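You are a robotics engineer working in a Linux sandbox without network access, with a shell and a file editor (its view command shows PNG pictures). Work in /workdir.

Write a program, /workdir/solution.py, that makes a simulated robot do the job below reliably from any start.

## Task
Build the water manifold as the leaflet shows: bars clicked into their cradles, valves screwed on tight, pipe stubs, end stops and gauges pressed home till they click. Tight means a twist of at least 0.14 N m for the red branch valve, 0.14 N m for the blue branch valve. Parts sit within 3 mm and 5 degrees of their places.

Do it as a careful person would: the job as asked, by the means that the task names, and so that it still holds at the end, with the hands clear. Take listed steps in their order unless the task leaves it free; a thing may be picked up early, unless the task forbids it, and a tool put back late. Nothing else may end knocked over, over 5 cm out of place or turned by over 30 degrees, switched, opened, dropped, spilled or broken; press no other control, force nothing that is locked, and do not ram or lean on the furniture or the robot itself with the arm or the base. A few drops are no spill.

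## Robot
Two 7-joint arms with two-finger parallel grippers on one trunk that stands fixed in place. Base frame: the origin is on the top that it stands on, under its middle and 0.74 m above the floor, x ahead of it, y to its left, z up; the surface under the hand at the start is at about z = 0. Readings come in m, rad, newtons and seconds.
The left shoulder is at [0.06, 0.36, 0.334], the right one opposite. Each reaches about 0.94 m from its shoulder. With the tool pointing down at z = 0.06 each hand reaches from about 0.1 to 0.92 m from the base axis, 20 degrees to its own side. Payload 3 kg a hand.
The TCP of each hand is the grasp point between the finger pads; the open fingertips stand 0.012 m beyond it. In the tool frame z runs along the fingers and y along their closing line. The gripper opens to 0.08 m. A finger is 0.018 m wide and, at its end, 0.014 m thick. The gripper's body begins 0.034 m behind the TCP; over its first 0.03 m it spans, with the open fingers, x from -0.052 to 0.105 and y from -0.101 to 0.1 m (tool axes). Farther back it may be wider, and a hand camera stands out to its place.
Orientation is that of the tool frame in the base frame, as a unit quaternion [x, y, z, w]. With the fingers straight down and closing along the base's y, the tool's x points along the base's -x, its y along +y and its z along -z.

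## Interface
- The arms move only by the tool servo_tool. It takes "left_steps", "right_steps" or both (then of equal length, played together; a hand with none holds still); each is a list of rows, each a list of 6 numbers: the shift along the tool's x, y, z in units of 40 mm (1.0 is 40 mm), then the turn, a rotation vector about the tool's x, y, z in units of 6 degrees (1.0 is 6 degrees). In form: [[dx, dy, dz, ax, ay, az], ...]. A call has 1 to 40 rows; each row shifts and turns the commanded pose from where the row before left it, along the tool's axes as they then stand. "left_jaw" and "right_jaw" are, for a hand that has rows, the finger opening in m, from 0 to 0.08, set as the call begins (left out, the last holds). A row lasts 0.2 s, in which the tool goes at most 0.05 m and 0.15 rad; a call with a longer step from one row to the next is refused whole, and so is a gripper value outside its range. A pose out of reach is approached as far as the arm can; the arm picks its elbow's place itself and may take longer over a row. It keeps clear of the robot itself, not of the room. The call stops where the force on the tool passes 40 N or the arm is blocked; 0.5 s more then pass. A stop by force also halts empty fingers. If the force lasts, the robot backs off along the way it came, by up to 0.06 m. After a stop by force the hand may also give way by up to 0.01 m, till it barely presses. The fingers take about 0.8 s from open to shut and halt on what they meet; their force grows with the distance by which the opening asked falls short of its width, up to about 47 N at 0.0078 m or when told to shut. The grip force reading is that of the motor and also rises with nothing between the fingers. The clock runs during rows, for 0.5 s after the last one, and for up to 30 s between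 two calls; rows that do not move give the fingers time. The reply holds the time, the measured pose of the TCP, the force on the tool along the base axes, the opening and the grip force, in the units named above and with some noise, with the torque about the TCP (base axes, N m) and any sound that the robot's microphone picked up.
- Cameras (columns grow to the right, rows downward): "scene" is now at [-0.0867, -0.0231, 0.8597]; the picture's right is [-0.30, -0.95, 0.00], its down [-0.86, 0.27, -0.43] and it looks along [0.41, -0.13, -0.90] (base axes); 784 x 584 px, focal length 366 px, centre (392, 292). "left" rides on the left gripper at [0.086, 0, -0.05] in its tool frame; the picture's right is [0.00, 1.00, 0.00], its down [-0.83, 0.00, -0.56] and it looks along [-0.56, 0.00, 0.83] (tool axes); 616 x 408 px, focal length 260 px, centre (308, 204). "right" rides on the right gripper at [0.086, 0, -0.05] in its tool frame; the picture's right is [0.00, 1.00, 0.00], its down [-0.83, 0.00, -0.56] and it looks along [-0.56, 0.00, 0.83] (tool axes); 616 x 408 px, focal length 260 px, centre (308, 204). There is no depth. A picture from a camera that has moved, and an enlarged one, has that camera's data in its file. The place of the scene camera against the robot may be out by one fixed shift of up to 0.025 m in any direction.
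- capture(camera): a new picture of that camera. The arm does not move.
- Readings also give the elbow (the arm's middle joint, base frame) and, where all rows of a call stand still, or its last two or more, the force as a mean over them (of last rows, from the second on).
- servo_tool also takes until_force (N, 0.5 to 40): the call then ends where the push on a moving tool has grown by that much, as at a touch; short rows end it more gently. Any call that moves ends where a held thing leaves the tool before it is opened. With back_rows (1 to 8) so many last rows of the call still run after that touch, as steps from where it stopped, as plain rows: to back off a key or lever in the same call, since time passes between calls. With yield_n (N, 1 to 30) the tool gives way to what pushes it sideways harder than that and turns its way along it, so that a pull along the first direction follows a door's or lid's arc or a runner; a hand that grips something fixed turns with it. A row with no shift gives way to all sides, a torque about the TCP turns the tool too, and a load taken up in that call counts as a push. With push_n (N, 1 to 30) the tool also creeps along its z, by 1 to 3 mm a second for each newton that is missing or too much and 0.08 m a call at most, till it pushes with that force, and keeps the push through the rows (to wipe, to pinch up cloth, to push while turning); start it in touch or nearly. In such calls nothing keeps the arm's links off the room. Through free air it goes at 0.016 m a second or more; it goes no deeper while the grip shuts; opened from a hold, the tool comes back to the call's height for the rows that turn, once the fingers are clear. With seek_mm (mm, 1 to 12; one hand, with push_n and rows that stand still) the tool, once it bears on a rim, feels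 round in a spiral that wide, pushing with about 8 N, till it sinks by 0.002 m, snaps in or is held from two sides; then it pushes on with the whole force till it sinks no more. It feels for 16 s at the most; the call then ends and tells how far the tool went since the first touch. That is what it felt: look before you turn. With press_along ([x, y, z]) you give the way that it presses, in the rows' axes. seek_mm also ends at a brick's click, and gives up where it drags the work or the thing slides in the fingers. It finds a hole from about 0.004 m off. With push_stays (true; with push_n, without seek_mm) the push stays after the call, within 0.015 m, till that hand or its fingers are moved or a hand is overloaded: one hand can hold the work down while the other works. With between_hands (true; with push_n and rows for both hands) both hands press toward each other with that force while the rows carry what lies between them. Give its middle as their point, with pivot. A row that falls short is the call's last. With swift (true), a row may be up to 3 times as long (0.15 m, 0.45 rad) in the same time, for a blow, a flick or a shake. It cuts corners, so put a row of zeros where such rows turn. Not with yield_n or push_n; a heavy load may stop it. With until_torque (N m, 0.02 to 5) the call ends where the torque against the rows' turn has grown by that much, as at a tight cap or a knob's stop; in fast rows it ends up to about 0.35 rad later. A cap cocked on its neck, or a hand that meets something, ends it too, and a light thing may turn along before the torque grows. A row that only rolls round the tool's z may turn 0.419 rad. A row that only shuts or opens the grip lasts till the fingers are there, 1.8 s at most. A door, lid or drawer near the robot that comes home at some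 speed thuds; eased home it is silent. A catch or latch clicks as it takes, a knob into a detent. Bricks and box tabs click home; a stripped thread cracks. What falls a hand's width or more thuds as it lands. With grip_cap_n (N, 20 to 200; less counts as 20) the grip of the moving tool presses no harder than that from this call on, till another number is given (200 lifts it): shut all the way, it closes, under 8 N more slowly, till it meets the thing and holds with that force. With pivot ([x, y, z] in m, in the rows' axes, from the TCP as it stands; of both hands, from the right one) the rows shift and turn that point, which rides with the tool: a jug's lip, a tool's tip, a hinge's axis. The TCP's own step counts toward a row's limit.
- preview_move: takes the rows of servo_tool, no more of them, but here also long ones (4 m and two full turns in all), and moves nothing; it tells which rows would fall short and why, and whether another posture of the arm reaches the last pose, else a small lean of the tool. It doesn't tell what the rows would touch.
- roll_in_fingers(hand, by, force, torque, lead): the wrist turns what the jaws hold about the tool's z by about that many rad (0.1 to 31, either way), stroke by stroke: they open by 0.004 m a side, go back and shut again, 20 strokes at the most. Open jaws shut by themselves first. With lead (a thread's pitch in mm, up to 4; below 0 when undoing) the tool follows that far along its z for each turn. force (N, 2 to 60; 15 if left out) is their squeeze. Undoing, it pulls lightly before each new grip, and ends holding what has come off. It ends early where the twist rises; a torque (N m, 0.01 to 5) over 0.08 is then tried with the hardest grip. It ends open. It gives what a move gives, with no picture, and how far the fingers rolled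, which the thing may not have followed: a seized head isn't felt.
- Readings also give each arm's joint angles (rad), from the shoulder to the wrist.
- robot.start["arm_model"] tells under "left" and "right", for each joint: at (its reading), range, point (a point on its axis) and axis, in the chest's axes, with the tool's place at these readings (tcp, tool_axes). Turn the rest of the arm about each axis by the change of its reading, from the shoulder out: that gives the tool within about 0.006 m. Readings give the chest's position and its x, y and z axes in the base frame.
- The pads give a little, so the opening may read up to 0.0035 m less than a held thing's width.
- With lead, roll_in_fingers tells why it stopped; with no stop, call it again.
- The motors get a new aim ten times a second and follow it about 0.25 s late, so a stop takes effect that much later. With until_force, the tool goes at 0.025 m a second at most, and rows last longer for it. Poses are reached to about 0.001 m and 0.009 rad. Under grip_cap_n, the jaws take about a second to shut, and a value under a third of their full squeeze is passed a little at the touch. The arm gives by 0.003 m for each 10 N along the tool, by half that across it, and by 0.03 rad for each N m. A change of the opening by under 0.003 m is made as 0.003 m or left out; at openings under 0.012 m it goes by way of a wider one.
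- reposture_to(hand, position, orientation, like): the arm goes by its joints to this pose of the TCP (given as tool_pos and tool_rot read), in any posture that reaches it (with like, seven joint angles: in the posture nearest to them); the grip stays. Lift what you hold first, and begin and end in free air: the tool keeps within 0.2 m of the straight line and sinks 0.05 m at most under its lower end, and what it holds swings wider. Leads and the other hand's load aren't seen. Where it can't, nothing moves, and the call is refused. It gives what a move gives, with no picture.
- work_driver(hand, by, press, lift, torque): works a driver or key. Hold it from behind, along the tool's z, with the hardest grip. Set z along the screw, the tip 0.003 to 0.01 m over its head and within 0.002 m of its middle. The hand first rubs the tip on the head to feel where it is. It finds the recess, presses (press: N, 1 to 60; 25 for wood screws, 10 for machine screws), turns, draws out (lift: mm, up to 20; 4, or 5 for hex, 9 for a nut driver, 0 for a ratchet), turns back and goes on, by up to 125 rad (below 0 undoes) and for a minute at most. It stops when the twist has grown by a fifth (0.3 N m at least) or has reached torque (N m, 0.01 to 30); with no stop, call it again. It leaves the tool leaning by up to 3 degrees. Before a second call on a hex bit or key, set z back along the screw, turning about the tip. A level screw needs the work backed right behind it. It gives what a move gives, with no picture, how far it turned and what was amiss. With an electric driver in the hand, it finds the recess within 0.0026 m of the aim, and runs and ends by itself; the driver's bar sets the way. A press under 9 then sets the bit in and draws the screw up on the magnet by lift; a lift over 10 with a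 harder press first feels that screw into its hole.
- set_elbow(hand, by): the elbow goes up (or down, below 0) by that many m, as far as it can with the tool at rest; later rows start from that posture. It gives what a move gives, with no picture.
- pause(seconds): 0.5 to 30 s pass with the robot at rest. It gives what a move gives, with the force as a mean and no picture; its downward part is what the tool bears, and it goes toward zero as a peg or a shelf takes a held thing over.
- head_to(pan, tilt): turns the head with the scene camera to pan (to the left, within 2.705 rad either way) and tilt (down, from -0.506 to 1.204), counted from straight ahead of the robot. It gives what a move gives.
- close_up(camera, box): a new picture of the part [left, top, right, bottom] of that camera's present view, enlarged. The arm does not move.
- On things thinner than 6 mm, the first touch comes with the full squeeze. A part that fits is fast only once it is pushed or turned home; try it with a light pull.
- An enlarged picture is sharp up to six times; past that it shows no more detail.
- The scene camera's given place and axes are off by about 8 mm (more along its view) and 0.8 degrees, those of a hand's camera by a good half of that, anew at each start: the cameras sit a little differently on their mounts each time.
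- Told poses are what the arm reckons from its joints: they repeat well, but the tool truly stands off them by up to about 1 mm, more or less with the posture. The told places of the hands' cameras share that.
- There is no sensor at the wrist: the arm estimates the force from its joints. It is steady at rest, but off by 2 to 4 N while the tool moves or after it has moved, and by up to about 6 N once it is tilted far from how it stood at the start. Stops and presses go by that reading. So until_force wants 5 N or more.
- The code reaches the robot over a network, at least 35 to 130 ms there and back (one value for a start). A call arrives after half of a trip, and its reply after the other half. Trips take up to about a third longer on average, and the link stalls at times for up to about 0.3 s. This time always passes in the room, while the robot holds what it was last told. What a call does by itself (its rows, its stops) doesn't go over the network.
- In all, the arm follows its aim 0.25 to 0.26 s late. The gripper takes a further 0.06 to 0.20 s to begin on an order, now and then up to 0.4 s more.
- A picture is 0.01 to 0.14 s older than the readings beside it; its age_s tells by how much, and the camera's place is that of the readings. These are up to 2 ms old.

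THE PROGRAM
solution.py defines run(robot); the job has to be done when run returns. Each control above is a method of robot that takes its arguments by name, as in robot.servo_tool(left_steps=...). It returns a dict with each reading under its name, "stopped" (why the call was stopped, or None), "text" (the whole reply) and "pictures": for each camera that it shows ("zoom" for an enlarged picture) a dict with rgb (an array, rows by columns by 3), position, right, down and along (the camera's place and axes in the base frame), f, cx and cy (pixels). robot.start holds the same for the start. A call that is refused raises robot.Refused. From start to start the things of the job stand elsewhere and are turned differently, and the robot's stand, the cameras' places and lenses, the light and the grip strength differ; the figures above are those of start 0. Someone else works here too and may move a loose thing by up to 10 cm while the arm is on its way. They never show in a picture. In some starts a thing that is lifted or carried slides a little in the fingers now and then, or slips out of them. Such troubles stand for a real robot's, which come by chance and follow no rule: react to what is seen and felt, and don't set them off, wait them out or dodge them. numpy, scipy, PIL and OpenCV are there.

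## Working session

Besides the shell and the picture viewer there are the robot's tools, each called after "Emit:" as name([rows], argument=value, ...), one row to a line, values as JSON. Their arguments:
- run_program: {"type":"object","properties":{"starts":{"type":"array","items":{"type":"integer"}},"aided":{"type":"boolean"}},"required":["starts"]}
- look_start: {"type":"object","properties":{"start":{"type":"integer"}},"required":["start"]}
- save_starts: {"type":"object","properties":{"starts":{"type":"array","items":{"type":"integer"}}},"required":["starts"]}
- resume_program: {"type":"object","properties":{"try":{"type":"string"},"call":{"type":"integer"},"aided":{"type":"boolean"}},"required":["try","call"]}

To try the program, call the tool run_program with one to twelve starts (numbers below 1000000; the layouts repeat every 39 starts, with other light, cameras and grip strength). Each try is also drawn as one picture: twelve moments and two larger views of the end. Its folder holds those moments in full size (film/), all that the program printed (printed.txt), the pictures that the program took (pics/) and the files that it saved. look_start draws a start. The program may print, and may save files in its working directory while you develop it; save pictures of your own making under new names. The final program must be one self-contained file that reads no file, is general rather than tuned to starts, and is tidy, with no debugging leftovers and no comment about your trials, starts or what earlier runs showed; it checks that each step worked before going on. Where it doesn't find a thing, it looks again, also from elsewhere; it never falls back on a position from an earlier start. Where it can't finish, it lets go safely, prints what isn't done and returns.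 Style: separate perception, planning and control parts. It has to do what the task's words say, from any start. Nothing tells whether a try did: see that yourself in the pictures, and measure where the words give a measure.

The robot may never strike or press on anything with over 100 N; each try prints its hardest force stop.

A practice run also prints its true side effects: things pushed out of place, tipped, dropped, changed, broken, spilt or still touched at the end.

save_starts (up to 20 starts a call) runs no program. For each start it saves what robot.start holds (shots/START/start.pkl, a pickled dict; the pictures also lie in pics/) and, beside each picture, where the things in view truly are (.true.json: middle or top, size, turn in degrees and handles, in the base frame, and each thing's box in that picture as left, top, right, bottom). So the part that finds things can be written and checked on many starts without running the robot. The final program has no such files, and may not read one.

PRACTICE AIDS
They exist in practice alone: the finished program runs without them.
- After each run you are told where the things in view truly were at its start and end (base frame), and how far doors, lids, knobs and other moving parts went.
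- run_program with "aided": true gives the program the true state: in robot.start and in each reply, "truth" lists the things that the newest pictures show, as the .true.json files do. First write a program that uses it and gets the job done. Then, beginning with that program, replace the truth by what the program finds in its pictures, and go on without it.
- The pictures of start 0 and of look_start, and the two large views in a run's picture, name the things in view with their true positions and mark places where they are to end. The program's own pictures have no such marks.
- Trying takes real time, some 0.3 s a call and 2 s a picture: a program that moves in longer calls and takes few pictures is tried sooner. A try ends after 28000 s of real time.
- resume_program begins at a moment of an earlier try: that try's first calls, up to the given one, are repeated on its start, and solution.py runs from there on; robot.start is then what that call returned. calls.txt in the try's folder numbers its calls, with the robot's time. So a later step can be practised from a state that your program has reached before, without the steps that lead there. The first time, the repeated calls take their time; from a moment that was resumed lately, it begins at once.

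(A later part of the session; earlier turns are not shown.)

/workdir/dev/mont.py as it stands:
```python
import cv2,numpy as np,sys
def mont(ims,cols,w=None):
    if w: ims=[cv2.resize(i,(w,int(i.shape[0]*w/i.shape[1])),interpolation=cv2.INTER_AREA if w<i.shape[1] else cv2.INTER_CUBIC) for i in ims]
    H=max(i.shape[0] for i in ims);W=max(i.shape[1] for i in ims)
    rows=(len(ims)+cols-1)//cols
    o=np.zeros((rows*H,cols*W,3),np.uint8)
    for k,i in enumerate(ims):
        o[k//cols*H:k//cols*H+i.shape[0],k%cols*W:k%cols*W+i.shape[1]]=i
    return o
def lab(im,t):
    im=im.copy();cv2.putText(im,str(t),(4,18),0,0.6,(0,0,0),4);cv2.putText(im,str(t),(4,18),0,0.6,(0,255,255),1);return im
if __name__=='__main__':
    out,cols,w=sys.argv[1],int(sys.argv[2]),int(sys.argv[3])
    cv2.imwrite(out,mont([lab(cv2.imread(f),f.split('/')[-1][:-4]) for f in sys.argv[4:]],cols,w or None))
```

```bash
cd /workdir && cat src/20_view.py src/24_fit.py; cat dev/trace.py; cat dev/lg.py dev/sumry.py dev/t_tight.py
```

```text
# ======================================================================================
# Perception: pictures
# ======================================================================================

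def soft(x):
    return np.clip(0.5 + x, 0, 1)


def chroma(rgb):
    """Log ratios of red and blue to green, and the smoothed picture."""
    smooth = cv2.GaussianBlur(rgb.astype(np.float32), (0, 0), 0.8)
    log = np.log(smooth + 6)
    return log[..., 0] - log[..., 1], log[..., 2] - log[..., 1], smooth


def colour_cast(pictures):
    """How much greener than usual a camera shows the bench top, which is the greenest of all it sees."""
    r, b = (np.concatenate([c.ravel() for c in channel]) for channel in zip(*(chroma(p["rgb"])[:2] for p in pictures)))
    green = (-r - 0.6 * b)[np.abs(b + 0.08) < 0.15]
    return float(np.median(green[green > np.percentile(green, 90) - 0.08])) - 0.155


def classify(rgb, cast):
    """The share of each colour class in each pixel; glare may be brass as well as wood."""
    r, b, smooth = chroma(rgb)
    r, b, level = r + 0.6 * cast, b + 0.66 * cast, smooth.mean(-1) + 6
    glare = soft((smooth[..., :2].min(-1) - 228) / 20)
    share = np.zeros((7,) + r.shape, np.float32)
    rest = np.ones_like(r)
    for colour, evidence in ((RED, (r + 0.3 * b - 0.32) / 0.16), (BLUE, (b - 0.5 * r - 0.36) / 0.2),
                             (BRASS, (0.5 * r - b - 0.45 * np.maximum(r, 0) - 0.43) / 0.1),
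                             (BENCH, (-r - 0.6 * b - 0.07 - 0.4 * glare) / 0.06), (WOOD, (r - b - 0.2) / 0.1)):
        share[colour] = rest * soft(evidence)
        rest = rest - share[colour]
    share[BRASS] += glare * share[WOOD]
    small = [cv2.resize(m, None, fx=0.125, fy=0.125, interpolation=cv2.INTER_AREA)
             for m in (share[BENCH] * level, share[BENCH])]
    lit, weight = (cv2.GaussianBlur(m, (0, 0), len(m) / 8) + 0.02 * m.mean() for m in small)
    bench = cv2.resize((lit + 0.01) / (weight + 1e-4), r.shape[::-1])
    share[WHITE] = rest * np.maximum(soft((level / bench - 1.2) / 0.4), glare)
    share[GREY] = rest - share[WHITE]
    return share


class View:
    """A picture, with the pose of its camera."""

    def __init__(self, picture, pose, cast=0.0):
        self.pose = pose
        self.f, self.centre = picture["f"], np.array([picture["cx"], picture["cy"]]) - 0.5
        self.rgb = picture["rgb"]
        self.share = (255 * classify(self.rgb, cast)).clip(0, 255).round().astype(np.uint8)
        self.size = np.array(self.rgb.shape[1::-1])
        self.screen = np.full(self.rgb.shape[:2], np.inf, np.float32)

    @property
    def eye(self):
        return self.pose[:3, 3]

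    def local(self, points):
        return (np.asarray(points) - self.eye) @ self.pose[:3, :3]

    def project(self, points):
        p = self.local(points)
        return p[..., :2] / np.maximum(p[..., 2:], 0.005) * self.f + self.centre

    def rays(self, pixels):
        xy = (np.asarray(pixels) - self.centre) / self.f
        return unit(np.concatenate([xy, np.ones_like(xy[..., :1])], -1) @ self.pose[:3, :3].T)

    def contains(self, pixels, border=0):
        return ((pixels >= border) & (pixels <= self.size - 1 - border)).all(-1)

    def mask_robot(self, fingers, balls):
        """Notes where the hand's own fingers and other parts of the robot hide the room."""
        self.screen[:] = np.inf
        depths = self.local(balls[:, :3])[:, 2]
        for k in np.argsort(-depths):
            if depths[k] > balls[k, 3] + 0.02:
                cv2.circle(self.screen, self.project(balls[k, :3]).astype(int).tolist(),
                           int(balls[k, 3] * self.f / depths[k]), float(np.linalg.norm(balls[k, :3] - self.eye)), -1)
        for corners in fingers:
            ring = cv2.convexHull(self.project(corners).astype(np.int32))
            cv2.fillConvexPoly(self.screen, ring, 0.0)
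            cv2.polylines(self.screen, [ring], True, 0.0, int(0.03 * self.f))

    def shows(self, points, border=0):
        """Whether points lie in the picture with nothing of the robot before them."""
        pixels = self.project(points)
        u, v = np.moveaxis(np.clip(pixels.round(), 0, self.size - 1).astype(int), -1, 0)
        return self.contains(pixels, border) & (self.screen[v, u] > np.linalg.norm(points - self.eye, axis=-1))

    def steep(self, points, least=0.4):
        """Whether the camera looks down on points steeply enough to tell where they lie."""
        return unit(self.eye - points)[..., 2] > least

    def true_to_colour(self, thing):
        """Whether a thing is seen from high enough for its colours to count; at a flat angle they fade."""
        return self.steep(thing.middle, 0.62)

    def sample(self, pixels):
        """Colour shares at an array (n x m x 2) of pixel places."""
        where = np.ascontiguousarray(pixels, np.float32)
        return np.stack([cv2.remap(layer, where, None, cv2.INTER_LINEAR, borderMode=cv2.BORDER_REPLICATE)
                         for layer in self.share], -1) / np.float32(255)

    def trace(self, pixels, things):
        """What each pixel meets first: distance, index of the thing (-1: none), solid, colour."""
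        rays = self.rays(pixels)
        depth = np.full(len(rays), np.inf)
        owner, solid = np.full((2, len(rays)), -1)
        colour = np.full(len(rays), BENCH)
        for k, thing in enumerate(things):
            to_middle = thing.middle - self.eye
            near = np.flatnonzero(to_middle @ to_middle - (rays @ to_middle) ** 2 < thing.shape.radius ** 2)
            if len(near):
                t = thing.shape.hit(carry(inverse(thing.pose), self.eye), rays[near] @ thing.pose[:3, :3])
                first = t.min(1) < depth[near]
                near, t = near[first], t[first]
                depth[near], owner[near], solid[near] = t.min(1), k, t.argmin(1)
                colour[near] = thing.shape.colours[solid[near]]
        return depth, owner, solid, colour


# ======================================================================================
# Perception: fitting shapes to the colour edges of pictures
# ======================================================================================

FROM_AFAR = np.array([12, 8, 5, 3, 1.5, 0.8]) * MM  # how far off borders are sought, round by round


def outline(view, thing, others, count=260):
    """Visible colour borders of a thing: points, their normals in the picture, inner colours."""
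    starts, ends, solids = [], [], []
    for k, solid in enumerate(thing.shape.solids):
        corners = carry(thing.pose, solid.corners)
        if solid.colour != ANY and view.local(corners)[:, 2].min() > 0.01:
            ring = corners[cv2.convexHull(view.project(corners).astype(np.float32), returnPoints=False)[:, 0]]
            starts.append(ring), ends.append(np.roll(ring, -1, 0)), solids.append(np.full(len(ring), k))
    if not starts:
        return np.zeros((0, 3)), np.zeros((0, 2)), np.zeros(0, int)
    starts, ends, solids = np.concatenate(starts), np.concatenate(ends), np.concatenate(solids)
    step = view.project(ends) - view.project(starts)
    length = np.linalg.norm(step, axis=1) + 1e-9
    total = np.cumsum(length)
    along = np.arange(1, total[-1], max(total[-1] / (2 * count), 2.0))
    edge = np.searchsorted(total, along)
    points = ends[edge] - (ends - starts)[edge] * ((total[edge] - along) / length[edge])[:, None]
    normals = unit(step[edge, ::-1] * [1, -1])
    pixels = view.project(points)
    keep = view.shows(points, 4)
    points, normals, pixels, solids = points[keep], normals[keep], pixels[keep], solids[edge][keep]
    things = [thing] + [o for o in others if o is not thing]
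    n = len(points)
    depth, owner, solid, colour = view.trace(
        np.concatenate([pixels - 0.7 * normals, pixels + 0.7 * normals, pixels + 3 * normals]), things)
    inner, outer, beyond = colour[:n], colour[n:2 * n], colour[2 * n:]
    covered = (owner[n:2 * n] > 0) & (depth[n:2 * n] < depth[:n] - 2 * MM)
    keep = (owner[:n] == 0) & (solid[:n] == solids) & (inner != outer) & (inner != beyond) & ~covered
    return points[keep], normals[keep], inner[keep]


def edge_offsets(view, points, normals, inner, reach):
    """How far along its normal each border really lies (pixels), and how clear it is (0..1)."""
    span = max(reach * view.f / np.median(view.local(points)[:, 2]), 3.0)
    steps = np.linspace(-1.25 * span, 1.25 * span, 2 * int(min(1.25 * span, 30) + 1) + 1)
    profile = view.sample(view.project(points)[:, None] + steps[:, None] * normals[:, None])
    profile = np.take_along_axis(profile, inner[:, None, None], 2)[..., 0]
    fall = profile[:, :-1] - profile[:, 1:]
    places = (steps[:-1] + steps[1:]) / 2
    wide = cv2.boxFilter(fall, -1, (5, 1), normalize=False, borderType=cv2.BORDER_CONSTANT)
    best = (wide * (1 - 0.5 * (places / span) ** 2)).argmax(1)
    window = np.maximum(fall, 0) * (np.abs(np.arange(len(places)) - best[:, None]) <= 3) + 1e-9
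    return (window * places).sum(1) / window.sum(1), wide[np.arange(len(best)), best].clip(0, 1)


def edge_terms(view, thing, others, reach):
    """Least-squares terms of a thing's borders: misfit (m), weight, and its slope in a base twist."""
    points, normals, inner = outline(view, thing, others)
    if len(points) < 6:
        return np.zeros(0), np.zeros(0), np.zeros((0, 6))
    offsets, clear = edge_offsets(view, points, normals, inner, reach)
    p = view.local(points)
    misfit = offsets * p[:, 2] / view.f
    across = np.c_[normals, -(normals * p[:, :2]).sum(1) / p[:, 2]] @ view.pose[:3, :3].T
    scale = max(0.35 * reach, 0.8 * np.median(p[:, 2]) / view.f)
    weight = soft((clear - 0.4) / 0.4) / (1 + (misfit / scale) ** 2) ** 2
    return misfit, weight, np.c_[across, np.cross(points, across)]


def twist_basis(anchor):
    """Matrix that turns a twist in the anchor's frame into a twist in the base frame."""
    R, p = anchor[:3, :3], anchor[:3, 3]
    return np.block([[R, np.cross(p, R.T).T], [np.zeros((3, 3)), R]])


def fit(thing, views, others, anchor, spread, reaches=(6 * MM, 3 * MM, 1.5 * MM, 0.8 * MM)):
    """Moves a thing till its borders lie on those of the pictures; gives the share that does.

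    `spread` tells how far it is expected to shift along and turn about the anchor's axes.
    """
    start, spread = thing.pose, np.r_[spread, 0.4 * MM]  # the last unknown lets all borders swell alike
    state, support = np.zeros(7), 0.0
    for reach in reaches:
        for _ in range(2):
            terms = [edge_terms(view, thing, others, reach) for view in views]
            misfit, weight, slope = (np.concatenate(t) for t in zip(*terms))
            if len(misfit) < 6:
                return 0.0
            basis = twist_basis(anchor @ frame(p=state[:3]))
            J = np.c_[slope @ basis, np.ones(len(misfit))] * spread
            w = weight / (0.25 * reach) ** 2 * min(1.0, 40 / len(misfit))
            scaled = np.divide(state, spread, out=np.zeros(7), where=spread > 0)
            state += spread * np.linalg.solve(J.T @ (J * w[:, None]) + np.eye(7), J.T @ (w * (misfit - state[6])) - scaled)
            thing.pose = anchor @ twist(state[:6]) @ inverse(anchor) @ start
            support = float((weight > 0.03).mean())
    return support


def fit_on_bench(thing, views, others, reaches=(6 * MM, 3 * MM, 1.5 * MM)):
    """Fits a thing that can only slide and turn on a level surface."""
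    round_ = thing.kind in ROUND and abs(thing.axis[2]) > 0.99
    spread = (0.01, 0.01, 0, 0, 0, 0 if round_ else 0.2)
    return fit(thing, views, others, frame(p=thing.middle), spread, reaches)


def fit_freely(thing, views, others):
    """Fits a thing that may lie anyhow to views from several sides."""
    return fit(thing, views, others, frame(p=thing.middle), (0.01, 0.01, 0.01, 0.3, 0.3, 0.3), FROM_AFAR)


def fit_in_hand(thing, tool, width, views, others):
    """Fits a held thing, which may have slid or turned between the pads; gives the share of borders found."""
    closing = tool[:3, 1]
    along = unit(np.cross(np.cross(closing, thing.axis if abs(thing.axis @ closing) < 0.7 else tool[:3, 2]), closing))
    anchor = frame(np.c_[np.cross(closing, along), closing, along], tool[:3, 3])
    by_stud = thing.kind == "bar" and width < BAR_TOP - 4 * MM
    swivels = np.array([0, 17, -17] if by_stud or thing.kind == "valve" else [0]) * DEG
    droops = np.array([0, 20, -20, 40, -40, 58, -58] if by_stud else [0]) * DEG
    roll, start = 0.15 if swivels.any() else 0.01 * (thing.kind == "bar"), thing.pose
    best = fit(thing, views, others, anchor, (1 * MM, 0.5 * MM, 0.7 * MM, 0.002, 0.004, roll))
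    for swivel, droop in itertools.product(swivels, droops):
        slipped = Thing(thing.kind, thing.colour, spin(closing, droop, tool[:3, 3]) @ spin(along, swivel, tool[:3, 3]) @ start)
        support = fit(slipped, views, others, anchor, (4 * MM, 1 * MM, 5 * MM, 0.01, 0.15, roll), FROM_AFAR)
        if support > best + 0.05:
            thing.pose, best = slipped.pose, support
    return best


# Borders of light and dark at a finger's pad (mm, y from its face): two ends, a count, and the way to the dark side.
PAD_BORDERS = [((8.75, 9.45, -4.5), (8.75, 9.35, 9), 16, -EY), ((8.75, 1.5, 10.55), (8.75, 8.5, 10.55), 6, -EZ),
               ((8.75, 10.5, 10.55), (8.75, 13, 10.55), 3, EZ), ((-8.75, 1.5, -5.95), (-8.75, 7.5, -5.95), 6, EZ)]


def fit_to_fingers(pictures, opening, on_tool):
    """Shifts a hand camera's pose on the tool till the fingers' pads lie where its pictures show them."""
    grey = np.mean([picture["rgb"].mean(-1) for picture in pictures], axis=0, dtype=np.float32)
    level, view = np.sqrt(cv2.GaussianBlur(grey, (0, 0), 0.8)), View(pictures[0], on_tool)
    borders = [(side * (point * MM + opening / 2 * EY), side * dark) for a, b, count, dark in PAD_BORDERS
               for point in np.linspace(a, b, count) for side in np.array([(1, 1, 1), (1, -1, 1)])]
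    points, darker = np.swapaxes(borders, 0, 1)
    best = np.zeros(3)
    for step, count in ((1 * MM, 15), (0.3 * MM, 5), (0.08 * MM, 5)):
        tries = best + step * np.array(list(itertools.product(range(-count, count + 1), repeat=3)))
        light, dark = (cv2.remap(level, view.project(points + side * max(step, 0.25 * MM) * darker - tries[:, None])
                                 .astype(np.float32), None, cv2.INTER_LINEAR) for side in (-1, 1))
        best = tries[(light - dark).sum(1).argmax()]
    return shift(*best) @ on_tool


def fit_to_board(views, board, on_tool):
    """Turns a hand camera's pose about the TCP till its views agree on the board, which is fitted too."""
    spread = np.array([0.01, 0.01, 0.01, 0.02, 0.02, 0.05, 0.4 * MM])  # the camera's turn, the board's move, a swell
    tools, start, state = [view.pose @ inverse(on_tool) for view in views], board.pose, np.zeros(7)
    for reach in np.repeat((12 * MM, 6 * MM, 3 * MM, 1.5 * MM), 3):
        H, g = np.eye(7), -state / spread
        for view, tool in zip(views, tools):
            view.pose = tool @ twist(np.r_[0, 0, 0, state[:3]]) @ on_tool
            misfit, weight, slope = edge_terms(view, board, [], reach)
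            J = np.c_[-slope @ twist_basis(tool)[:, 3:], slope @ twist_basis(board.pose)[:, [0, 1, 5]], np.ones(len(slope))]
            w = weight / (0.25 * reach) ** 2 * 40 / max(len(misfit), 40)
            H, g = H + (J * spread).T @ (J * spread * w[:, None]), g + (J * spread).T @ (w * (misfit - state[6]))
        state = state + spread * np.linalg.solve(H, g)
        board.pose = start @ twist(np.r_[state[3:5], 0, 0, 0, state[5]])
    return twist(np.r_[0, 0, 0, state[:3]]) @ on_tool


# How well a seen colour (column) bears out an expected one (row).
LIKENESS = np.array([[1, -1, -1, -1, -1, -1, 0],
                     [-1, 1, 0, 0, 0, 0, 0],
                     [-1, 0, 1, -0.7, -1, -0.3, -0.2],
                     [-1, 0, -0.7, 1, -1, -0.5, -0.3],
                     [-1, -1, -1, -1, 1, -0.5, -0.3],
                     [-1, -1, -1, -1, -1, 1, 0.2],
                     [0, 0, 0, 0, 0, 0, 0],
                     [0, 0, 0, 0, 0, 0, 0]], np.float32)
TELLING = np.array([0, 1, 1, 2.5, 2.5, 1, 0, 0], np.float32)  # the weight of each colour


def agreement(thing, views, others):
    """How well the pictures bear a thing out (-1..1), and how much of it they show (m2, share).

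    Where another thing of the same colour stands behind it, a picture tells nothing.
    """
    others, points = without(others, thing), thing.points[::5]
    score = area = shown = 0.0
    for view in views:
        pixels = view.project(np.r_[points, carry(thing.pose, thing.shape.corners)])
        in_frame = (view.contains(pixels[:len(points)]) & (view.local(points)[:, 2] > 0.01)).mean()
        if in_frame < 0.05:
            continue
        low, high = np.maximum(pixels.min(0), 0), np.minimum(pixels.max(0), view.size - 1)
        step = np.sqrt(np.prod(high - low) / 900)
        grid = np.stack(np.meshgrid(*(np.arange(a, b, step) for a, b in zip(low, high))), -1).reshape(-1, 2)
        depth, _, _, colour = view.trace(grid, [thing])
        on = TELLING[colour] > 0
        grid, depth, colour = grid[on], depth[on], colour[on]
        other_depth, _, _, other_colour = view.trace(grid, others)
        seen = view.shows(view.eye + view.rays(grid) * depth[:, None]) & (depth < other_depth)
        telling = seen & (colour != other_colour)
        if telling.any():
            weight = (TELLING[colour] * (step * depth / view.f) ** 2)[telling]
            likeness = (view.sample(grid[None, telling])[0] * LIKENESS[colour[telling]]).sum(1).clip(-1, 1)
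            score, area, shown = score + weight @ likeness, area + weight.sum(), max(shown, in_frame * seen.mean())
    return score / max(area, 1e-9), area, shown


# ---------------- development tracing ----------------
import time,pickle,traceback,os
_L=open('log.txt','w');_J={}
def _log(*a):
    t=_J['job'].body.reading['t'] if _J else 0
    print('%6.1f #%d'%(t,_J.get('n',0)),*a,file=_L,flush=True)
def _mm(v): return np.round(np.asarray(v)*1000,1).tolist()
def _dg(v): return np.round(np.asarray(v)/DEG,1).tolist()
def _d(A,B):
    D=inverse(A)@B;return _mm(D[:3,3]),_dg(rotvec(D[:3,:3]))
def _wrap(cls,name,before=None,after=None):
    old=getattr(cls,name)
    def new(self,*a,**k):
        c=before(self,*a,**k) if before else None
        r=old(self,*a,**k)
        if after: after(self,c,r,*a,**k)
        return r
    setattr(cls,name,new)
def _wire(v,things,name):
    im=np.ascontiguousarray(v.rgb[...,::-1])
    for t in things:
        P,n,i=outline(v,t,things,count=500)
        for u in v.project(P).round().astype(int): im[u[1],u[0]]=(0,255,0)
    cv2.imwrite('o%04d_%s.jpg'%(_J['n'],name),im)
class _R:
    def __init__(s,r): s.r=r;s.start=r.start;s.Refused=r.Refused
    def __getattr__(s,n):
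        f=getattr(s.r,n)
        def g(**k):
            _J['n']=_J.get('n',0)+1
            try: r=f(**k)
            except s.r.Refused as e: _J['n']-=1;_log('REFUSED',n,str(e)[:40]);raise
            for p in (r.get('pictures') or {}).values(): p['nums']=[_J.get('p',0)];_J['p']=_J.get('p',0)+1
            if n=='roll_in_fingers' or r.get('heard') or r.get('stopped'):
                h=k.get('hand') or ('left' if 'left_steps' in k else 'right')
                st=str(r.get('stopped'));st=st.replace('the force on the tool changed by as much as was asked','touch').split(';')[0][-70:]
                _log('   ',n[:5],st,'heard',r.get('heard'),'pos',_mm(r.get(h+'_tool_pos',0)),'F',r.get(h+'_force'),'w',r.get(h+'_gripper_width'),*(('rolled',r.get('fingers rolled'),r.get('strokes'),'M',r.get(h+'_moment')) if n[0:2]=='ro' else ()))
            return r
        return g
def _scene(j): return [(t.kind,t.colour,t.pose) for t in j.scene.things]
_wrap(Pilot,'survey',None,lambda s,c,r:(_log('survey',len(s.scene.loose),'missing',dict(s.scene.missing()),'board',_mm(s.scene.board.pose[:3,3]),[_mm(c.on_tool[:3,3]) for c in s.cameras.values()]),pickle.dump(_scene(s),open('scene.pkl','wb'))))
_wrap(Pilot,'look_over',lambda s,p:_log('LOOK_OVER',_mm(p)))
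_wrap(Pilot,'look_everywhere',lambda s,p:_log('LOOK_EVERYWHERE',dict(s.scene.missing())))
_wrap(Planner,'next_move',lambda s,p:time.process_time(),lambda s,c,m,p:(_log('PLAN',p.part,'%.0fs'%(time.process_time()-c),*((m.hand,m.way,m.thing,_mm(m.thing.middle),'w',_mm(m.grasp.width),'lean',_dg([lean_of(m.pick.tool),lean_of(m.drop.tool)]),'to',_mm(m.drop.tool[:3,3]),'cost %.1f'%m.cost) if m else ('NONE',))),pickle.dump(_scene(s),open('scene_last.pkl','wb'))))
_fp=Body.fine_picture
def _fine(s,h): p=_fp(s,h);p['nums']=list(range(p['nums'][0],p['nums'][0]+4));return p
Body.fine_picture=_fine
def _cv(s,c,v,shot): v.spec=(shot.picture.get('nums'),None,s.cast,[carry(shot.tool,f.corners) for f in hand_shape(round(shot.opening/MM)).solids[:4]],shot.balls);v.cam=s
_wrap(Camera,'view',None,_cv)
_D=open('dump.pkl','wb')
def _dump(tag,views,things,extra): pickle.dump((tag,_J['n'],[(v.spec[0],v.pose)+v.spec[2:] for v in views],[(t.kind,t.colour,t.pose) for t in things],extra),_D);_D.flush()
def _str(s,c,r,views,*a):
    new=[t for t in s.loose if t not in c[0]];_log('  STRAYS %.0fs'%(time.process_time()-c[1]),[(str(t),_mm(t.middle),t.pose[2,:3].round(2).tolist()) for t in new],'missing',dict(s.missing()))
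    if views: _wire(views[0],s.things,'stray')
_wrap(Scene,'add_strays',lambda s,v,*a:(_dump('stray',v,s.things,a),(list(s.loose),time.process_time()))[1],_str)
_wrap(Scene,'confirm',None,lambda s,c,r,t,v:r or (_log('  UNCONFIRMED',t,_mm(t.middle)),_wire(v[0],s.things,'unconf')))
def _upd(s,c,r,views,*a):
    new=[t for t in s.loose if t not in c];gone=[t for t in c if t not in s.loose]
    if a and views and (new or gone):
        _log('  update new',[(str(t),_mm(t.middle),round(t.axis[2],1)) for t in new],'gone',[(str(t),_mm(t.middle)) for t in gone]);_wire(views[0],s.things,'upd')
_wrap(Scene,'update',lambda s,v,*a:(_dump('update',v,s.things,a[:2]),list(s.loose))[1],_upd)
_wrap(Fitter,'approach',None,lambda s,c,r,m:_log('  approach',None if r is None else _d(m.grasp.tool,r)))
_wrap(Fitter,'take',None,lambda s,c,r,m,t:_log('  took w',s.body.width(m.hand),s.body.reading[m.hand+'_gripper_force']))
_fih=fit_in_hand
def fit_in_hand(thing,tool,w,views,others):
    p=thing.pose;_dump('hold',views,others,(thing.kind,thing.colour,p,tool,w));r=_fih(thing,tool,w,views,others);D=inverse(tool)@thing.pose@inverse(p)@tool
    _log('  hold %.2f'%r,_mm(D[:3,3]),_dg(rotvec(D[:3,:3])));_J['views']=views;_wire(views[-1],[thing]+others,'hold');return r
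def _aim(s,c,r,p):
    _J['home']=r;part=r@s.hold;_log('  aim part-nominal',_mm(part[:3,3]-p.part.pose[:3,3]),'tool',_mm(r[:3,3]))
_wrap(Fitter,'aim',None,_aim)
_wrap(Fitter,'seek',None,lambda s,c,r,h,home:_log('  SEEK left',_mm(r),_mm(s.body.tool(h)[:3,3]-home[:3,3])))
_wrap(Fitter,'press',None,lambda s,c,r,h,z,*m:_log('  press',r,'F',(s.body.force(h)-z).round(0).tolist(),'zero',z.round(0).tolist()))
def _rel(s,lift):
    if s.move.way=='mount' and 'home' in _J: _log('  release at home+',_mm(s.body.tool(s.move.hand)[:3,3]-_J['home'][:3,3]),_d(_J['home'],s.body.tool(s.move.hand))[1])
_wrap(Fitter,'release',_rel)
_wrap(Fitter,'press_home',lambda s,p,c:_log('PRESS_HOME',p,s.body.clicks,c))
_wrap(Job,'undo',lambda s,p:_log('UNDO',p.part,_mm(p.part.middle)))
_wrap(Screwer,'study',None,lambda s,c,r:_log('  valve %.2f'%r[1],*_d(s.valve.pose,r[0].pose)))
_wrap(Screwer,'screw',lambda s:_log('SCREW',s.valve,_mm(s.valve.pose[:3,3])),lambda s,c,r:_log('  screwed',s.place.tight,round(s.place.turns,2),'FINAL YAW',_d(s.valve.pose,s.study()[0].pose)[1][2]))
_wrap(Planner,'pressing_station',None,lambda s,c,r,p:_log('  pressing',r and (r.hand,_mm(carry(inverse(p.pose),r.tool[:3,3])),_dg(lean_of(r.tool)),round(r.cost,1))))
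def _guard(s,p):
    if time.process_time()-_J['c0']>1200 or time.time()-_J['t0']>8000: raise RuntimeError('dev guard')
_wrap(Job,'fetch',_guard)
_wrap(Planner,'next_move',_guard)
_wrap(Planner,'turning_station',None,lambda s,c,r,*a:_log('  turning',r and (r[0].hand,_dg(r[1:]),round(r[0].cost,1))))
_wrap(Fitter,'put_on',None,lambda s,c,r,p,a:_log('  on: aside',_mm(a),'side',r[2],'above',_mm(s.body.tool(s.move.hand)[2,3]-r[1]),'F',(s.body.force(s.move.hand)-r[0]).round(1).tolist()))
_wrap(Fitter,'seat',None,lambda s,c,r,p,z,f:r or _log('  NOT SEATED',_mm(s.body.tool(s.move.hand)[2,3]-f)))
_wrap(Body,'reaches',None,lambda s,c,r,h,g:r or _log('  NO REACH',h,_mm(g[:3,3]),s.posture(h).tolist()))
def _sw(s,c,r,h,q,*a):
    if np.abs(s.posture(h)-q).max()>.3: _log('  POSTURE OFF',h,q.round(2).tolist(),s.posture(h).round(2).tolist())
_wrap(Body,'swing',None,_sw)
_C=open('calls.pkl','wb')
def _call(s,c,r,name,**k):
    pickle.dump((_J['n'],name,k,{a:b for a,b in r.items() if a not in('pictures','text')}),_C);_C.flush()
_wrap(Body,'call',None,_call)
_wrap(Job,'recover',lambda s,h,e:_log('SETBACK',h,e,'w',s.body.width(h)))
def run(robot):
    t0=_J['t0']=time.time();_J['c0']=time.process_time();job=_J['job']=Job(_R(robot))
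    try: job.work()
    except Exception as e: _log('CRASH',traceback.format_exc());print('CRASH',repr(e))
    job.finish();_log('END',[str(p.part) for p in job.places if not p.done],'real',round(time.time()-t0),'cpu',round(time.process_time()))
import sys,re
# python3 dev/lg.py RUN START from to [width]: compact log by call numbers
a,b=int(sys.argv[3]),int(sys.argv[4]);w=int(sys.argv[5]) if len(sys.argv)>5 else 170
for l in open('/workdir/runs/%s_start%s/log.txt'%(sys.argv[1],sys.argv[2])):
    m=re.match(r'\s*[\d.]+ #(\d+) (.*)',l)
    if m and a<=int(m[1])<=b:
        s=re.sub(r'np.float64\(([^)]*)\)',r'\1',m[2]);s=re.sub(r'(\d\d)\.\d\b',r'\1',s).replace(', ',' ').replace(' heard None','').replace('(right hand)','R').replace('(left hand)','L').replace('(the readings are from after the stop)','')
        print(m[1],re.sub(r' +',' ',s)[:w])
import sys,glob,re
for d in sorted(glob.glob('/workdir/runs/%s_start*'%sys.argv[1]),key=lambda d:int(d.split('start')[1])):
    L=open(d+'/log.txt').read();c=lambda p:len(re.findall(p,L));end=L.strip().split('\n')[-1]
    print(d.split('start')[1].rjust(3),end.split()[0],*['%s %d'%(k,c(p)) for k,p in dict(moves='PLAN ',seek='SEEK',unseated='NOT SEATED',pop='heard.*pop',press='PRESS_HOME',setb='SETBACK',undo='UNDO',look='LOOK_OVER',every='LOOK_EVERY',refused='REFUSED|NO REACH',stop40='limit at 40',crash='CRASH').items() if c(p)],'|',len(re.findall("'",end))//2,'undone',end.split(']')[-1])
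from common import *
s=int(sys.argv[1]);arms,sc=load_scene('runs/035_start%d/scene.pkl'%s,s);P=Planner(arms,sc,lambda h:PARKS[0]);places=leaflet_steps(sc.board)
sc.mounted=[p.part for p in places if p.part.kind in('bar','valve')];sc.loose=[]
v=min((p.part for p in places if p.part.kind=='valve'),key=lambda t:np.linalg.norm(t.pose[:2,3]-arms['right'].foot[:2]))
pt=carry(v.pose,62*MM*EZ);print(pt,arms['right'].foot,np.linalg.norm(pt[:2]-arms['right'].foot[:2]),heading(arms['right'].foot-pt)/DEG)
load=Load(.036)
for h in HANDS:
  room=P.room(h,sc.things);arm=room.arm
  for yaw in ALL_ROUND:
    T=frame(pointing_down(yaw),pt)[None];hc=[room.hand_clearance(raised(T,z),load)[0][0]*1e3 for z in(0,.05)]
    i,q=arm.postures(T);q=q[arm.margin(q)>.03]
    if not len(q): print(h,round(yaw/DEG),'no ik');continue
    out=[]
    for z in (0,.05):
        q2,ok=arm.follow(q,np.repeat(raised(T,z),len(q),0));b=arm.balls(q2);tools=arm.tool_pose(q2);L=b[:,:-len(HAND_BALLS)]
        lc=room.link_clearance(q2,load);k=lc.argmax()
        oth=[apart(L[k:k+1],tools[k:k+1],load,t[None])[0]*1e3 for t in room.other_balls]
        far=L[k,arm.ball_links[:L.shape[1]]>=2];fr=(room.nearest(far[:,:3],.11)-far[:,3]).min()-LINK_MARGIN
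        out.append('link %.0f (things %.0f other %s)'%(lc[k]*1e3,fr*1e3,np.round(oth)))
    print(h,round(yaw/DEG),'hand %.0f %.0f'%tuple(hc),*out,q[k].round(2))
```

```bash
cd /workdir && python3 dev/sumry.py 035; grep -n "PLAN\|LOOK_\|SETBACK\|UNDO\|survey\|STRAYS\|update new" runs/035_start33/log.txt | cut -c1-200 | sed -n 1,60p
```

```text
  3 2645.4 moves 30 seek 2 press 1 refused 4 | 0 undone  real 3368 cpu 242
  6 4561.4 moves 102 seek 28 unseated 28 press 1 setb 14 look 14 every 1 refused 5 stop40 7 | 1 undone  real 5885 cpu 453
 16 4259.5 moves 54 seek 8 unseated 7 pop 3 press 9 setb 16 undo 1 look 14 every 6 refused 7 stop40 7 | 3 undone  real 5363 cpu 548
 21 2542.0 moves 28 seek 3 pop 1 press 2 setb 2 look 2 refused 1 | 0 undone  real 3409 cpu 212
 26 3043.9 moves 41 seek 4 unseated 1 pop 2 press 2 setb 10 undo 2 look 8 every 6 refused 4 stop40 4 | 3 undone  real 3970 cpu 402
 30 3449.2 moves 40 seek 10 unseated 2 pop 2 press 9 setb 13 undo 2 look 10 every 6 refused 6 stop40 5 | 3 undone  real 4476 cpu 375
 31 4023.1 moves 55 seek 7 unseated 9 pop 2 press 4 setb 9 undo 2 look 7 every 18 refused 3 | 6 undone  real 5343 cpu 750
 32 2509.0 moves 28 seek 3 press 1 refused 4 | 0 undone  real 3281 cpu 223
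 33 2986.5 moves 43 seek 2 press 2 setb 1 look 1 every 12 refused 2 | 3 undone  real 3962 cpu 505
 36 2646.5 moves 29 seek 4 press 1 refused 4 | 0 undone  real 3385 cpu 237
 37 2668.3 moves 25 seek 4 pop 2 press 4 refused 5 stop40 1 | 0 undone  real 3393 cpu 226
 38 4106.5 moves 62 seek 5 pop 3 press 3 setb 17 undo 4 look 19 every 15 refused 1 stop40 1 | 10 undone  real 5139 cpu 830
1:  89.2 #94 survey 22 missing {} board [314.8, -149.9, 0.0] [[87.5, -1.6, -51.9], [89.1, -0.5, -50.1]]
2:  89.2 #94 PLAN blue bar 14s right carry blue bar [184.5, -477.9, 14.0] w 40.0 lean [15.0, 15.0] to [479.9, -661.5, 16.1] cost 8.4
9: 162.6 #126 PLAN blue bar 5s right carry blue bar [479.2, -661.9, 14.0] w 20.0 lean [44.0, 46.0] to [482.6, -663.0, 44.8] cost 6.3
14: 208.1 #154 PLAN blue bar 2s right mount blue bar [479.6, -661.4, 20.0] w 28.0 lean [0.0, 0.0] to [362.1, -149.9, 38.0] cost 2.3
20: 234.9 #175 SETBACK right the blue bar has turned in the fingers w 0.0198
22: 247.0 #184   update new [('end stop', [445.1, -739.5, 12.5], np.float64(1.0))] gone []
24: 259.3 #190 LOOK_OVER [479.6, -662.3, 20.0]
25: 263.7 #197   update new [] gone [('blue bar', [476.3, -666.9, 20.0])]
26: 272.8 #209   update new [('blue bar', [475.8, -667.8, 20.0], np.float64(1.0))] gone [('end stop', [441.3, -735.8, 12.5])]
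27: 272.8 #209 PLAN blue bar 3s right mount blue bar [475.8, -667.8, 20.0] w 28.0 lean [0.0, 0.0] to [362.1, -149.9, 38.0] cost 4.1
42: 368.3 #271 PLAN red bar 4s right mount red bar [196.4, 144.8, 20.0] w 28.0 lean [0.0, 0.0] to [267.5, -129.9, 38.0] cost 5.4
56: 458.0 #333 PLAN blue valve 5s right carry blue valve [317.6, -698.5, 14.0] w 24.5 lean [39.0, 51.0] to [424.7, -719.6, 60.4] cost 6.0
60: 509.5 #364 PLAN blue valve 1s right mount blue valve [420.7, -721.9, 29.1] w 24.5 lean [0.0, 0.0] to [362.2, -229.9, 105.0] cost 3.2
77: 679.1 #497 PLAN blue valve 8s right carry blue valve [275.0, -609.8, 14.0] w 58.2 lean [0.0, 0.0] to [200.0, -725.5, 14.2] cost 4.9
81: 723.2 #524 PLAN blue valve 4s right carry blue valve [200.5, -720.4, 14.0] w 24.5 lean [44.0, 46.0] to [199.3, -726.5, 60.7] cost 5.0
85: 756.5 #548 PLAN blue valve 1s right mount blue valve [199.3, -722.1, 29.1] w 24.5 lean [0.0, 0.0] to [362.1, -149.9, 105.0] cost 2.4
100: 916.5 #681 PLAN blue valve 2s NONE
101: 916.5 #681 LOOK_EVERYWHERE {}
102: 967.4 #744   STRAYS 0s [] missing {}
103: 967.4 #744 PLAN blue valve 2s NONE
104: 967.4 #744 LOOK_EVERYWHERE {}
105:1026.4 #803   STRAYS 0s [] missing {}
106:1026.4 #803 PLAN blue valve 2s NONE
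107:1026.4 #803 LOOK_EVERYWHERE {}
108:1101.4 #875   STRAYS 0s [] missing {}
109:1101.4 #875 PLAN blue valve 2s NONE
110:1101.4 #875 PLAN blue valve 2s NONE
111:1101.4 #875 LOOK_EVERYWHERE {}
112:1165.4 #935   STRAYS 0s [] missing {}
113:1165.4 #935 PLAN blue valve 2s NONE
114:1165.4 #935 LOOK_EVERYWHERE {}
115:1227.7 #994   STRAYS 0s [] missing {}
116:1227.7 #994 PLAN blue valve 2s NONE
117:1227.7 #994 LOOK_EVERYWHERE {}
118:1306.9 #1066   STRAYS 0s [] missing {}
119:1306.9 #1066 PLAN blue valve 2s NONE
120:1306.9 #1066 PLAN red valve 7s left carry red valve [283.3, 85.1, 14.0] w 24.5 lean [44.0, 46.0] to [480.6, 423.5, 60.7] cost 5.2
124:1374.5 #1095 PLAN red valve 1s left mount red valve [479.6, 418.7, 29.1] w 24.5 lean [0.0, 0.0] to [267.6, -229.9, 105.0] cost 2.0
139:1535.1 #1227 PLAN red valve 4s left carry red valve [621.3, 240.4, 14.0] w 24.5 lean [44.0, 46.0] to [520.6, 383.5, 60.7] cost 6.0
143:1573.1 #1251 PLAN red valve 1s left mount red valve [519.0, 378.5, 29.1] w 24.5 lean [0.0, 0.0] to [267.5, -149.9, 105.0] cost 2.0
158:1733.0 #1381 PLAN red valve 11s left carry red valve [77.4, -79.8, 14.0] w 58.2 lean [15.0, 15.0] to [495.9, 358.5, 16.1] cost 6.9
163:1786.2 #1408 PLAN red valve 5s left carry red valve [500.4, 357.6, 14.0] w 24.5 lean [44.0, 46.0] to [503.0, 362.5, 60.7] cost 4.7
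164:1797.9 #1415   update new [('end stop', [318.8, 516.1, 12.4], np.float64(0.0))] gone []
168:1822.2 #1432 PLAN red valve 1s left mount red valve [499.3, 358.5, 29.1] w 24.5 lean [0.0, 0.0] to [267.5, -69.9, 105.0] cost 2.0
183:1981.3 #1560 PLAN blue short stub 3s left mount blue short stub [306.0, -395.7, 40.0] w 16.0 lean [15.0, 15.0] to [362.1, -149.9, 146.0] cost 5.0
196:2041.5 #1601 PLAN red short stub 2s left mount red short stub [324.1, 167.5, 40.0] w 16.0 lean [0.0, 0.0] to [267.6, -229.9, 146.0] cost 2.9
207:2100.6 #1647 PLAN red short stub 2s left mount red short stub [301.8, 222.2, 40.0] w 16.0 lean [15.0, 15.0] to [267.5, -149.9, 146.0] cost 5.2
218:2156.6 #1690 PLAN blue long stub 2s right mount blue long stub [308.9, -515.8, 55.0] w 16.0 lean [0.0, 0.0] to [362.2, -229.9, 176.0] cost 5.2
229:2226.4 #1739 PLAN red long stub 3s right mount red long stub [279.5, 279.1, 55.0] w 16.0 lean [0.0, 0.0] to [267.5, -69.9, 176.0] cost 2.5
240:2284.8 #1781 PLAN end stop 1s right mount end stop [534.4, 73.2, 12.5] w 24.8 lean [0.0, 0.0] to [362.1, -149.9, 154.5] cost 2.4
251:2345.2 #1828 PLAN end stop 2s right mount end stop [375.6, -476.4, 12.5] w 24.8 lean [15.0, 15.0] to [267.6, -229.9, 154.5] cost 7.7
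262:2400.5 #1871 PLAN end stop 2s left mount end stop [512.3, 135.3, 12.5] w 24.8 lean [0.0, 0.0] to [267.5, -149.9, 154.5] cost 3.6
273:2475.8 #1924 PLAN gauge 3s left mount gauge [488.0, -80.8, 20.0] w 42.0 lean [0.0, 0.0] to [362.2, -229.9, 199.5] cost 1.9
284:2544.3 #1976 PLAN gauge 1s right mount gauge [343.8, -596.7, 20.0] w 42.0 lean [0.0, 0.0] to [267.5, -69.9, 199.5] cost 2.2
295:2608.4 #2025 PLAN blue valve 2s NONE
296:2608.4 #2025 LOOK_EVERYWHERE {}
297:2655.4 #2089   STRAYS 0s [] missing {}
298:2655.4 #2089 PLAN blue valve 3s NONE
299:2655.4 #2089 LOOK_EVERYWHERE {}
300:2711.3 #2148   STRAYS 0s [] missing {}
```

```bash
cd /workdir && cat dev/common.py dev/t_plan.py; ls runs/035_start33 | head -30; ls runs/035_start33/film; ls runs/*.png runs/035* -d | head -30
```

```text
import sys,glob,json,pickle,time,os
sys.path.insert(0,'/workdir/dev')
from mont import mont,lab
for _f in sorted(glob.glob('/workdir/src/*.py')): exec(compile(open(_f).read(),_f,'exec'))
def loadpic(f):
    f=f.rsplit('.',1)[0] if f.endswith(('.png','.json')) else f
    d=json.load(open(f+'.json'))
    d={k:(np.array(v) if isinstance(v,list) else v) for k,v in d.items()}
    d['rgb']=np.ascontiguousarray(cv2.imread(f+'.png')[...,::-1]);return d
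PAL=np.array([[60,90,60],[110,150,190],[0,220,255],[0,0,255],[255,60,0],[255,255,255],[110,110,110],[255,0,255]],float)
def showclass(v): return (np.moveaxis(v.share,0,-1)/255@PAL[:7]).clip(0,255).astype('u1')
def overlay(v,things,im=None,others=None,col=(0,255,0),k=1):
    im=np.ascontiguousarray(v.rgb[...,::-1]) if im is None else im
    if k!=1 and im.shape[1]==v.size[0]: im=cv2.resize(im,None,fx=k,fy=k,interpolation=cv2.INTER_CUBIC)
    for t in things:
        P,n,i=outline(v,t,others or things,count=900)
        for u in (v.project(P)+.5)*k-.5: im[int(round(u[1])),int(round(u[0]))]=col
    return im
def wire(v,things,im=None,col=(255,0,255),k=1):
    im=np.ascontiguousarray(v.rgb[...,::-1]) if im is None else im
    if k!=1 and im.shape[1]==v.size[0]: im=cv2.resize(im,None,fx=k,fy=k,interpolation=cv2.INTER_CUBIC)
    for t in things:
        for s in t.shape.solids:
            c=carry(t.pose,s.corners)
            if v.local(c)[:,2].min()<0.005: continue
            u=cv2.convexHull(((v.project(c)+.5)*k-.5).astype('f4'))
            cv2.polylines(im,[(u*16).astype('i4')],True,col,1,cv2.LINE_AA,4)
    return im
def load_survey(d):
    D=pickle.load(open(d+'/survey.pkl','rb'))
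    shots={h:[[Shot(dict(p,rgb=cv2.imdecode(p['rgb'],1)),o,b) for p,o,b in l] for l in D['shots'][h]] for h in HANDS}
    cams={}
    for h in HANDS:
        c=Camera.__new__(Camera);c.on_tool=D['on_tool'][h];c.mount=np.eye(4);c.cast=0.;cams[h]=c
    return D,shots,cams
def truth_of(s):
    out=[]
    for f in glob.glob('/workdir/shots/%d/pics/*.true.json'%(s%39)):
        for t in json.load(open(f))['things']:
            if not any(u['name']==t['name'] and np.linalg.norm(np.subtract(u['centre'],t['centre']))<0.005 for u in out): out.append(t)
    return out
def kind_of(name):
    w=name.split();return {'bar':'bar','valve':'valve','stub':w[0]+' stub','stop':'end stop','gauge':'gauge','holder':'rack'}.get(w[-1])
def draw(things,k=500):
    im=np.zeros((int(.95*k),int(1.9*k),3),'u1');f=lambda p:np.c_[(0.95-p[:,1])*k,(0.82-p[:,0])*k]
    for t in things:
        for s in t.shape.solids:
            cv2.polylines(im,[(cv2.convexHull(f(carry(t.pose,s.corners)).astype('f4'))*16).astype('i4')],True,PAL[s.colour].tolist(),1,cv2.LINE_AA,4)
    return im
def load_scene(f,s):
    start=pickle.load(open('/workdir/shots/%d/start.pkl'%(s%39),'rb'));arms={h:Arm(start,h) for h in HANDS}
    sc=Scene([a.foot for a in arms.values()]);sc.unseen=[]
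    for t in [Thing(*t) for t in pickle.load(open(f,'rb'))]:
        if t.kind=='board': sc.set_board(t)
        elif t.kind=='leaflet': sc.fixed.append(t)
        elif t.kind not in('mast','arm foot'): sc.loose.append(t)
    return arms,sc
np.set_printoptions(precision=3,suppress=True,linewidth=200)
def picture_of(d,nums):
    fs=sorted(glob.glob(d+'/pics/*.png'),key=lambda f:int(f.split('/')[-1].split('_')[0]))[3:];ps=[loadpic(fs[n]) for n in nums]
    if len(ps)==4: return {**ps[0],'rgb':np.vstack([np.hstack([ps[0]['rgb'],ps[1]['rgb']]),np.hstack([ps[2]['rgb'],ps[3]['rgb']])])}
    return ps[0]
def told(p): return frame(Rotation.from_matrix(np.transpose([p['right'],p['down'],p['along']])).as_matrix(),p['position'])
def calls(d):
    out=[];f=open(d+'/calls.pkl','rb')
    while 1:
        try: out.append(pickle.load(f))
        except Exception: return out
def view_of(d,spec):
    nums,mount,cast,fingers,balls=spec;p=picture_of(d,nums);v=View(p,told(p)@mount if mount[2,2]>.9 else mount,cast);v.mask_robot(fingers,balls);return v
def crop(v,im,p,r=.06,n=300):
    u=v.project(p);h=max(int(r*v.f/v.local(p)[2]),10)
    M=np.array([[n/2/h,0,n/2-u[0]*n/2/h],[0,n/2/h,n/2-u[1]*n/2/h]]);return cv2.warpAffine(im,M,(n,n),flags=cv2.INTER_CUBIC)
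def dumps(d):
    out=[];f=open(d+'/dump.pkl','rb')
    while 1:
        try: out.append(pickle.load(f))
        except Exception: return out
PARKED=PARKS[0]
from common import *
def scene_of(s):
    start=pickle.load(open('/workdir/shots/%d/start.pkl'%s,'rb'));arms={h:Arm(start,h) for h in HANDS}
    sc=Scene([a.foot for a in arms.values()]);sc.unseen=[]
    for t in [Thing(*t) for t in pickle.load(open('/workdir/v/scene%d.pkl'%s,'rb'))]:
        if t.kind=='board': sc.set_board(t)
        elif t.kind=='leaflet': sc.fixed.append(t)
        elif t.kind not in('mast','arm foot'): sc.loose.append(t)
    return arms,sc
def dry(arms,sc,only=None):
    post={h:PARKED for h in HANDS};P=Planner(arms,sc,post.get);P.postures=post;out=[]
    places=leaflet_steps(sc.board)
    for t in list(P.hemmed_in(places)):
        m=P.plan(t,None,without(sc.things,t),1);out.append('HEM %s %s'%(t,m and round(m.cost)))
        if m: m.thing.pose=m.target
    for place in places:
        if only and place.part.kind not in only: continue
        for k in range(5):
            t0=time.time();m=P.next_move(place);dt=time.time()-t0
            if m is None: out.append('FAIL '+str(place.part));sc.mounted.append(place.part);break
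            out.append('%s%s%s %d>%d c%.0f%s'%(m.pick.hand[0].upper(),{RED:'r',BLUE:'b'}.get(m.thing.colour,''),m.thing.kind[:2],round(lean_of(m.pick.tool)/DEG)*np.sign(m.pick.tool[2,0]),round(lean_of(m.drop.tool)/DEG)*np.sign(m.drop.tool[2,0]),m.cost,' t%.0f'%dt if dt>8 else '')+{'mount':'','carry':'~','slide':' SLIDE'}[m.way])
            P.postures[m.pick.hand]=m.drop.posture;P.postures[other(m.pick.hand)]=PARKED
            if m.way=='mount': sc.loose.remove(m.thing);sc.mounted.append(place.part);break
            m.thing.pose=m.target
    return out
if __name__=='__main__':
  for s in map(int,sys.argv[1:]):
    t0=time.time();out=dry(*scene_of(s),only=os.environ.get('ONLY','').split(',') if 'ONLY' in os.environ else None);print(s,round(time.time()-t0),' | '.join(out),flush=True)
calls.pkl
calls.txt
dump.pkl
film
film.png
log.txt
o0110_hold.jpg
o0120_hold.jpg
o0140_hold.jpg
o0147_hold.jpg
o0167_hold.jpg
o0175_hold.jpg
o0184_hold.jpg
o0184_upd.jpg
o0197_upd.jpg
o0209_upd.jpg
o0222_hold.jpg
o0231_hold.jpg
o0235_hold.jpg
o0285_hold.jpg
o0290_hold.jpg
o0294_hold.jpg
o0357_hold.jpg
o0380_hold.jpg
o0384_hold.jpg
o0518_hold.jpg
o0541_hold.jpg
o0566_hold.jpg
o0570_hold.jpg
o0744_stray.jpg
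00_0s.png
01_54s.png
02_172s.png
03_273s.png
04_421s.png
05_650s.png
06_998s.png
07_1253s.png
08_1561s.png
09_1923s.png
10_2623s.png
11_2987s.png
runs/035_start16
runs/035_start21
runs/035_start26
runs/035_start3
runs/035_start30
runs/035_start31
runs/035_start32
runs/035_start33
runs/035_start36
runs/035_start37
runs/035_start38
runs/035_start6ls: cannot access 'runs/*.png': No such file or directory
```

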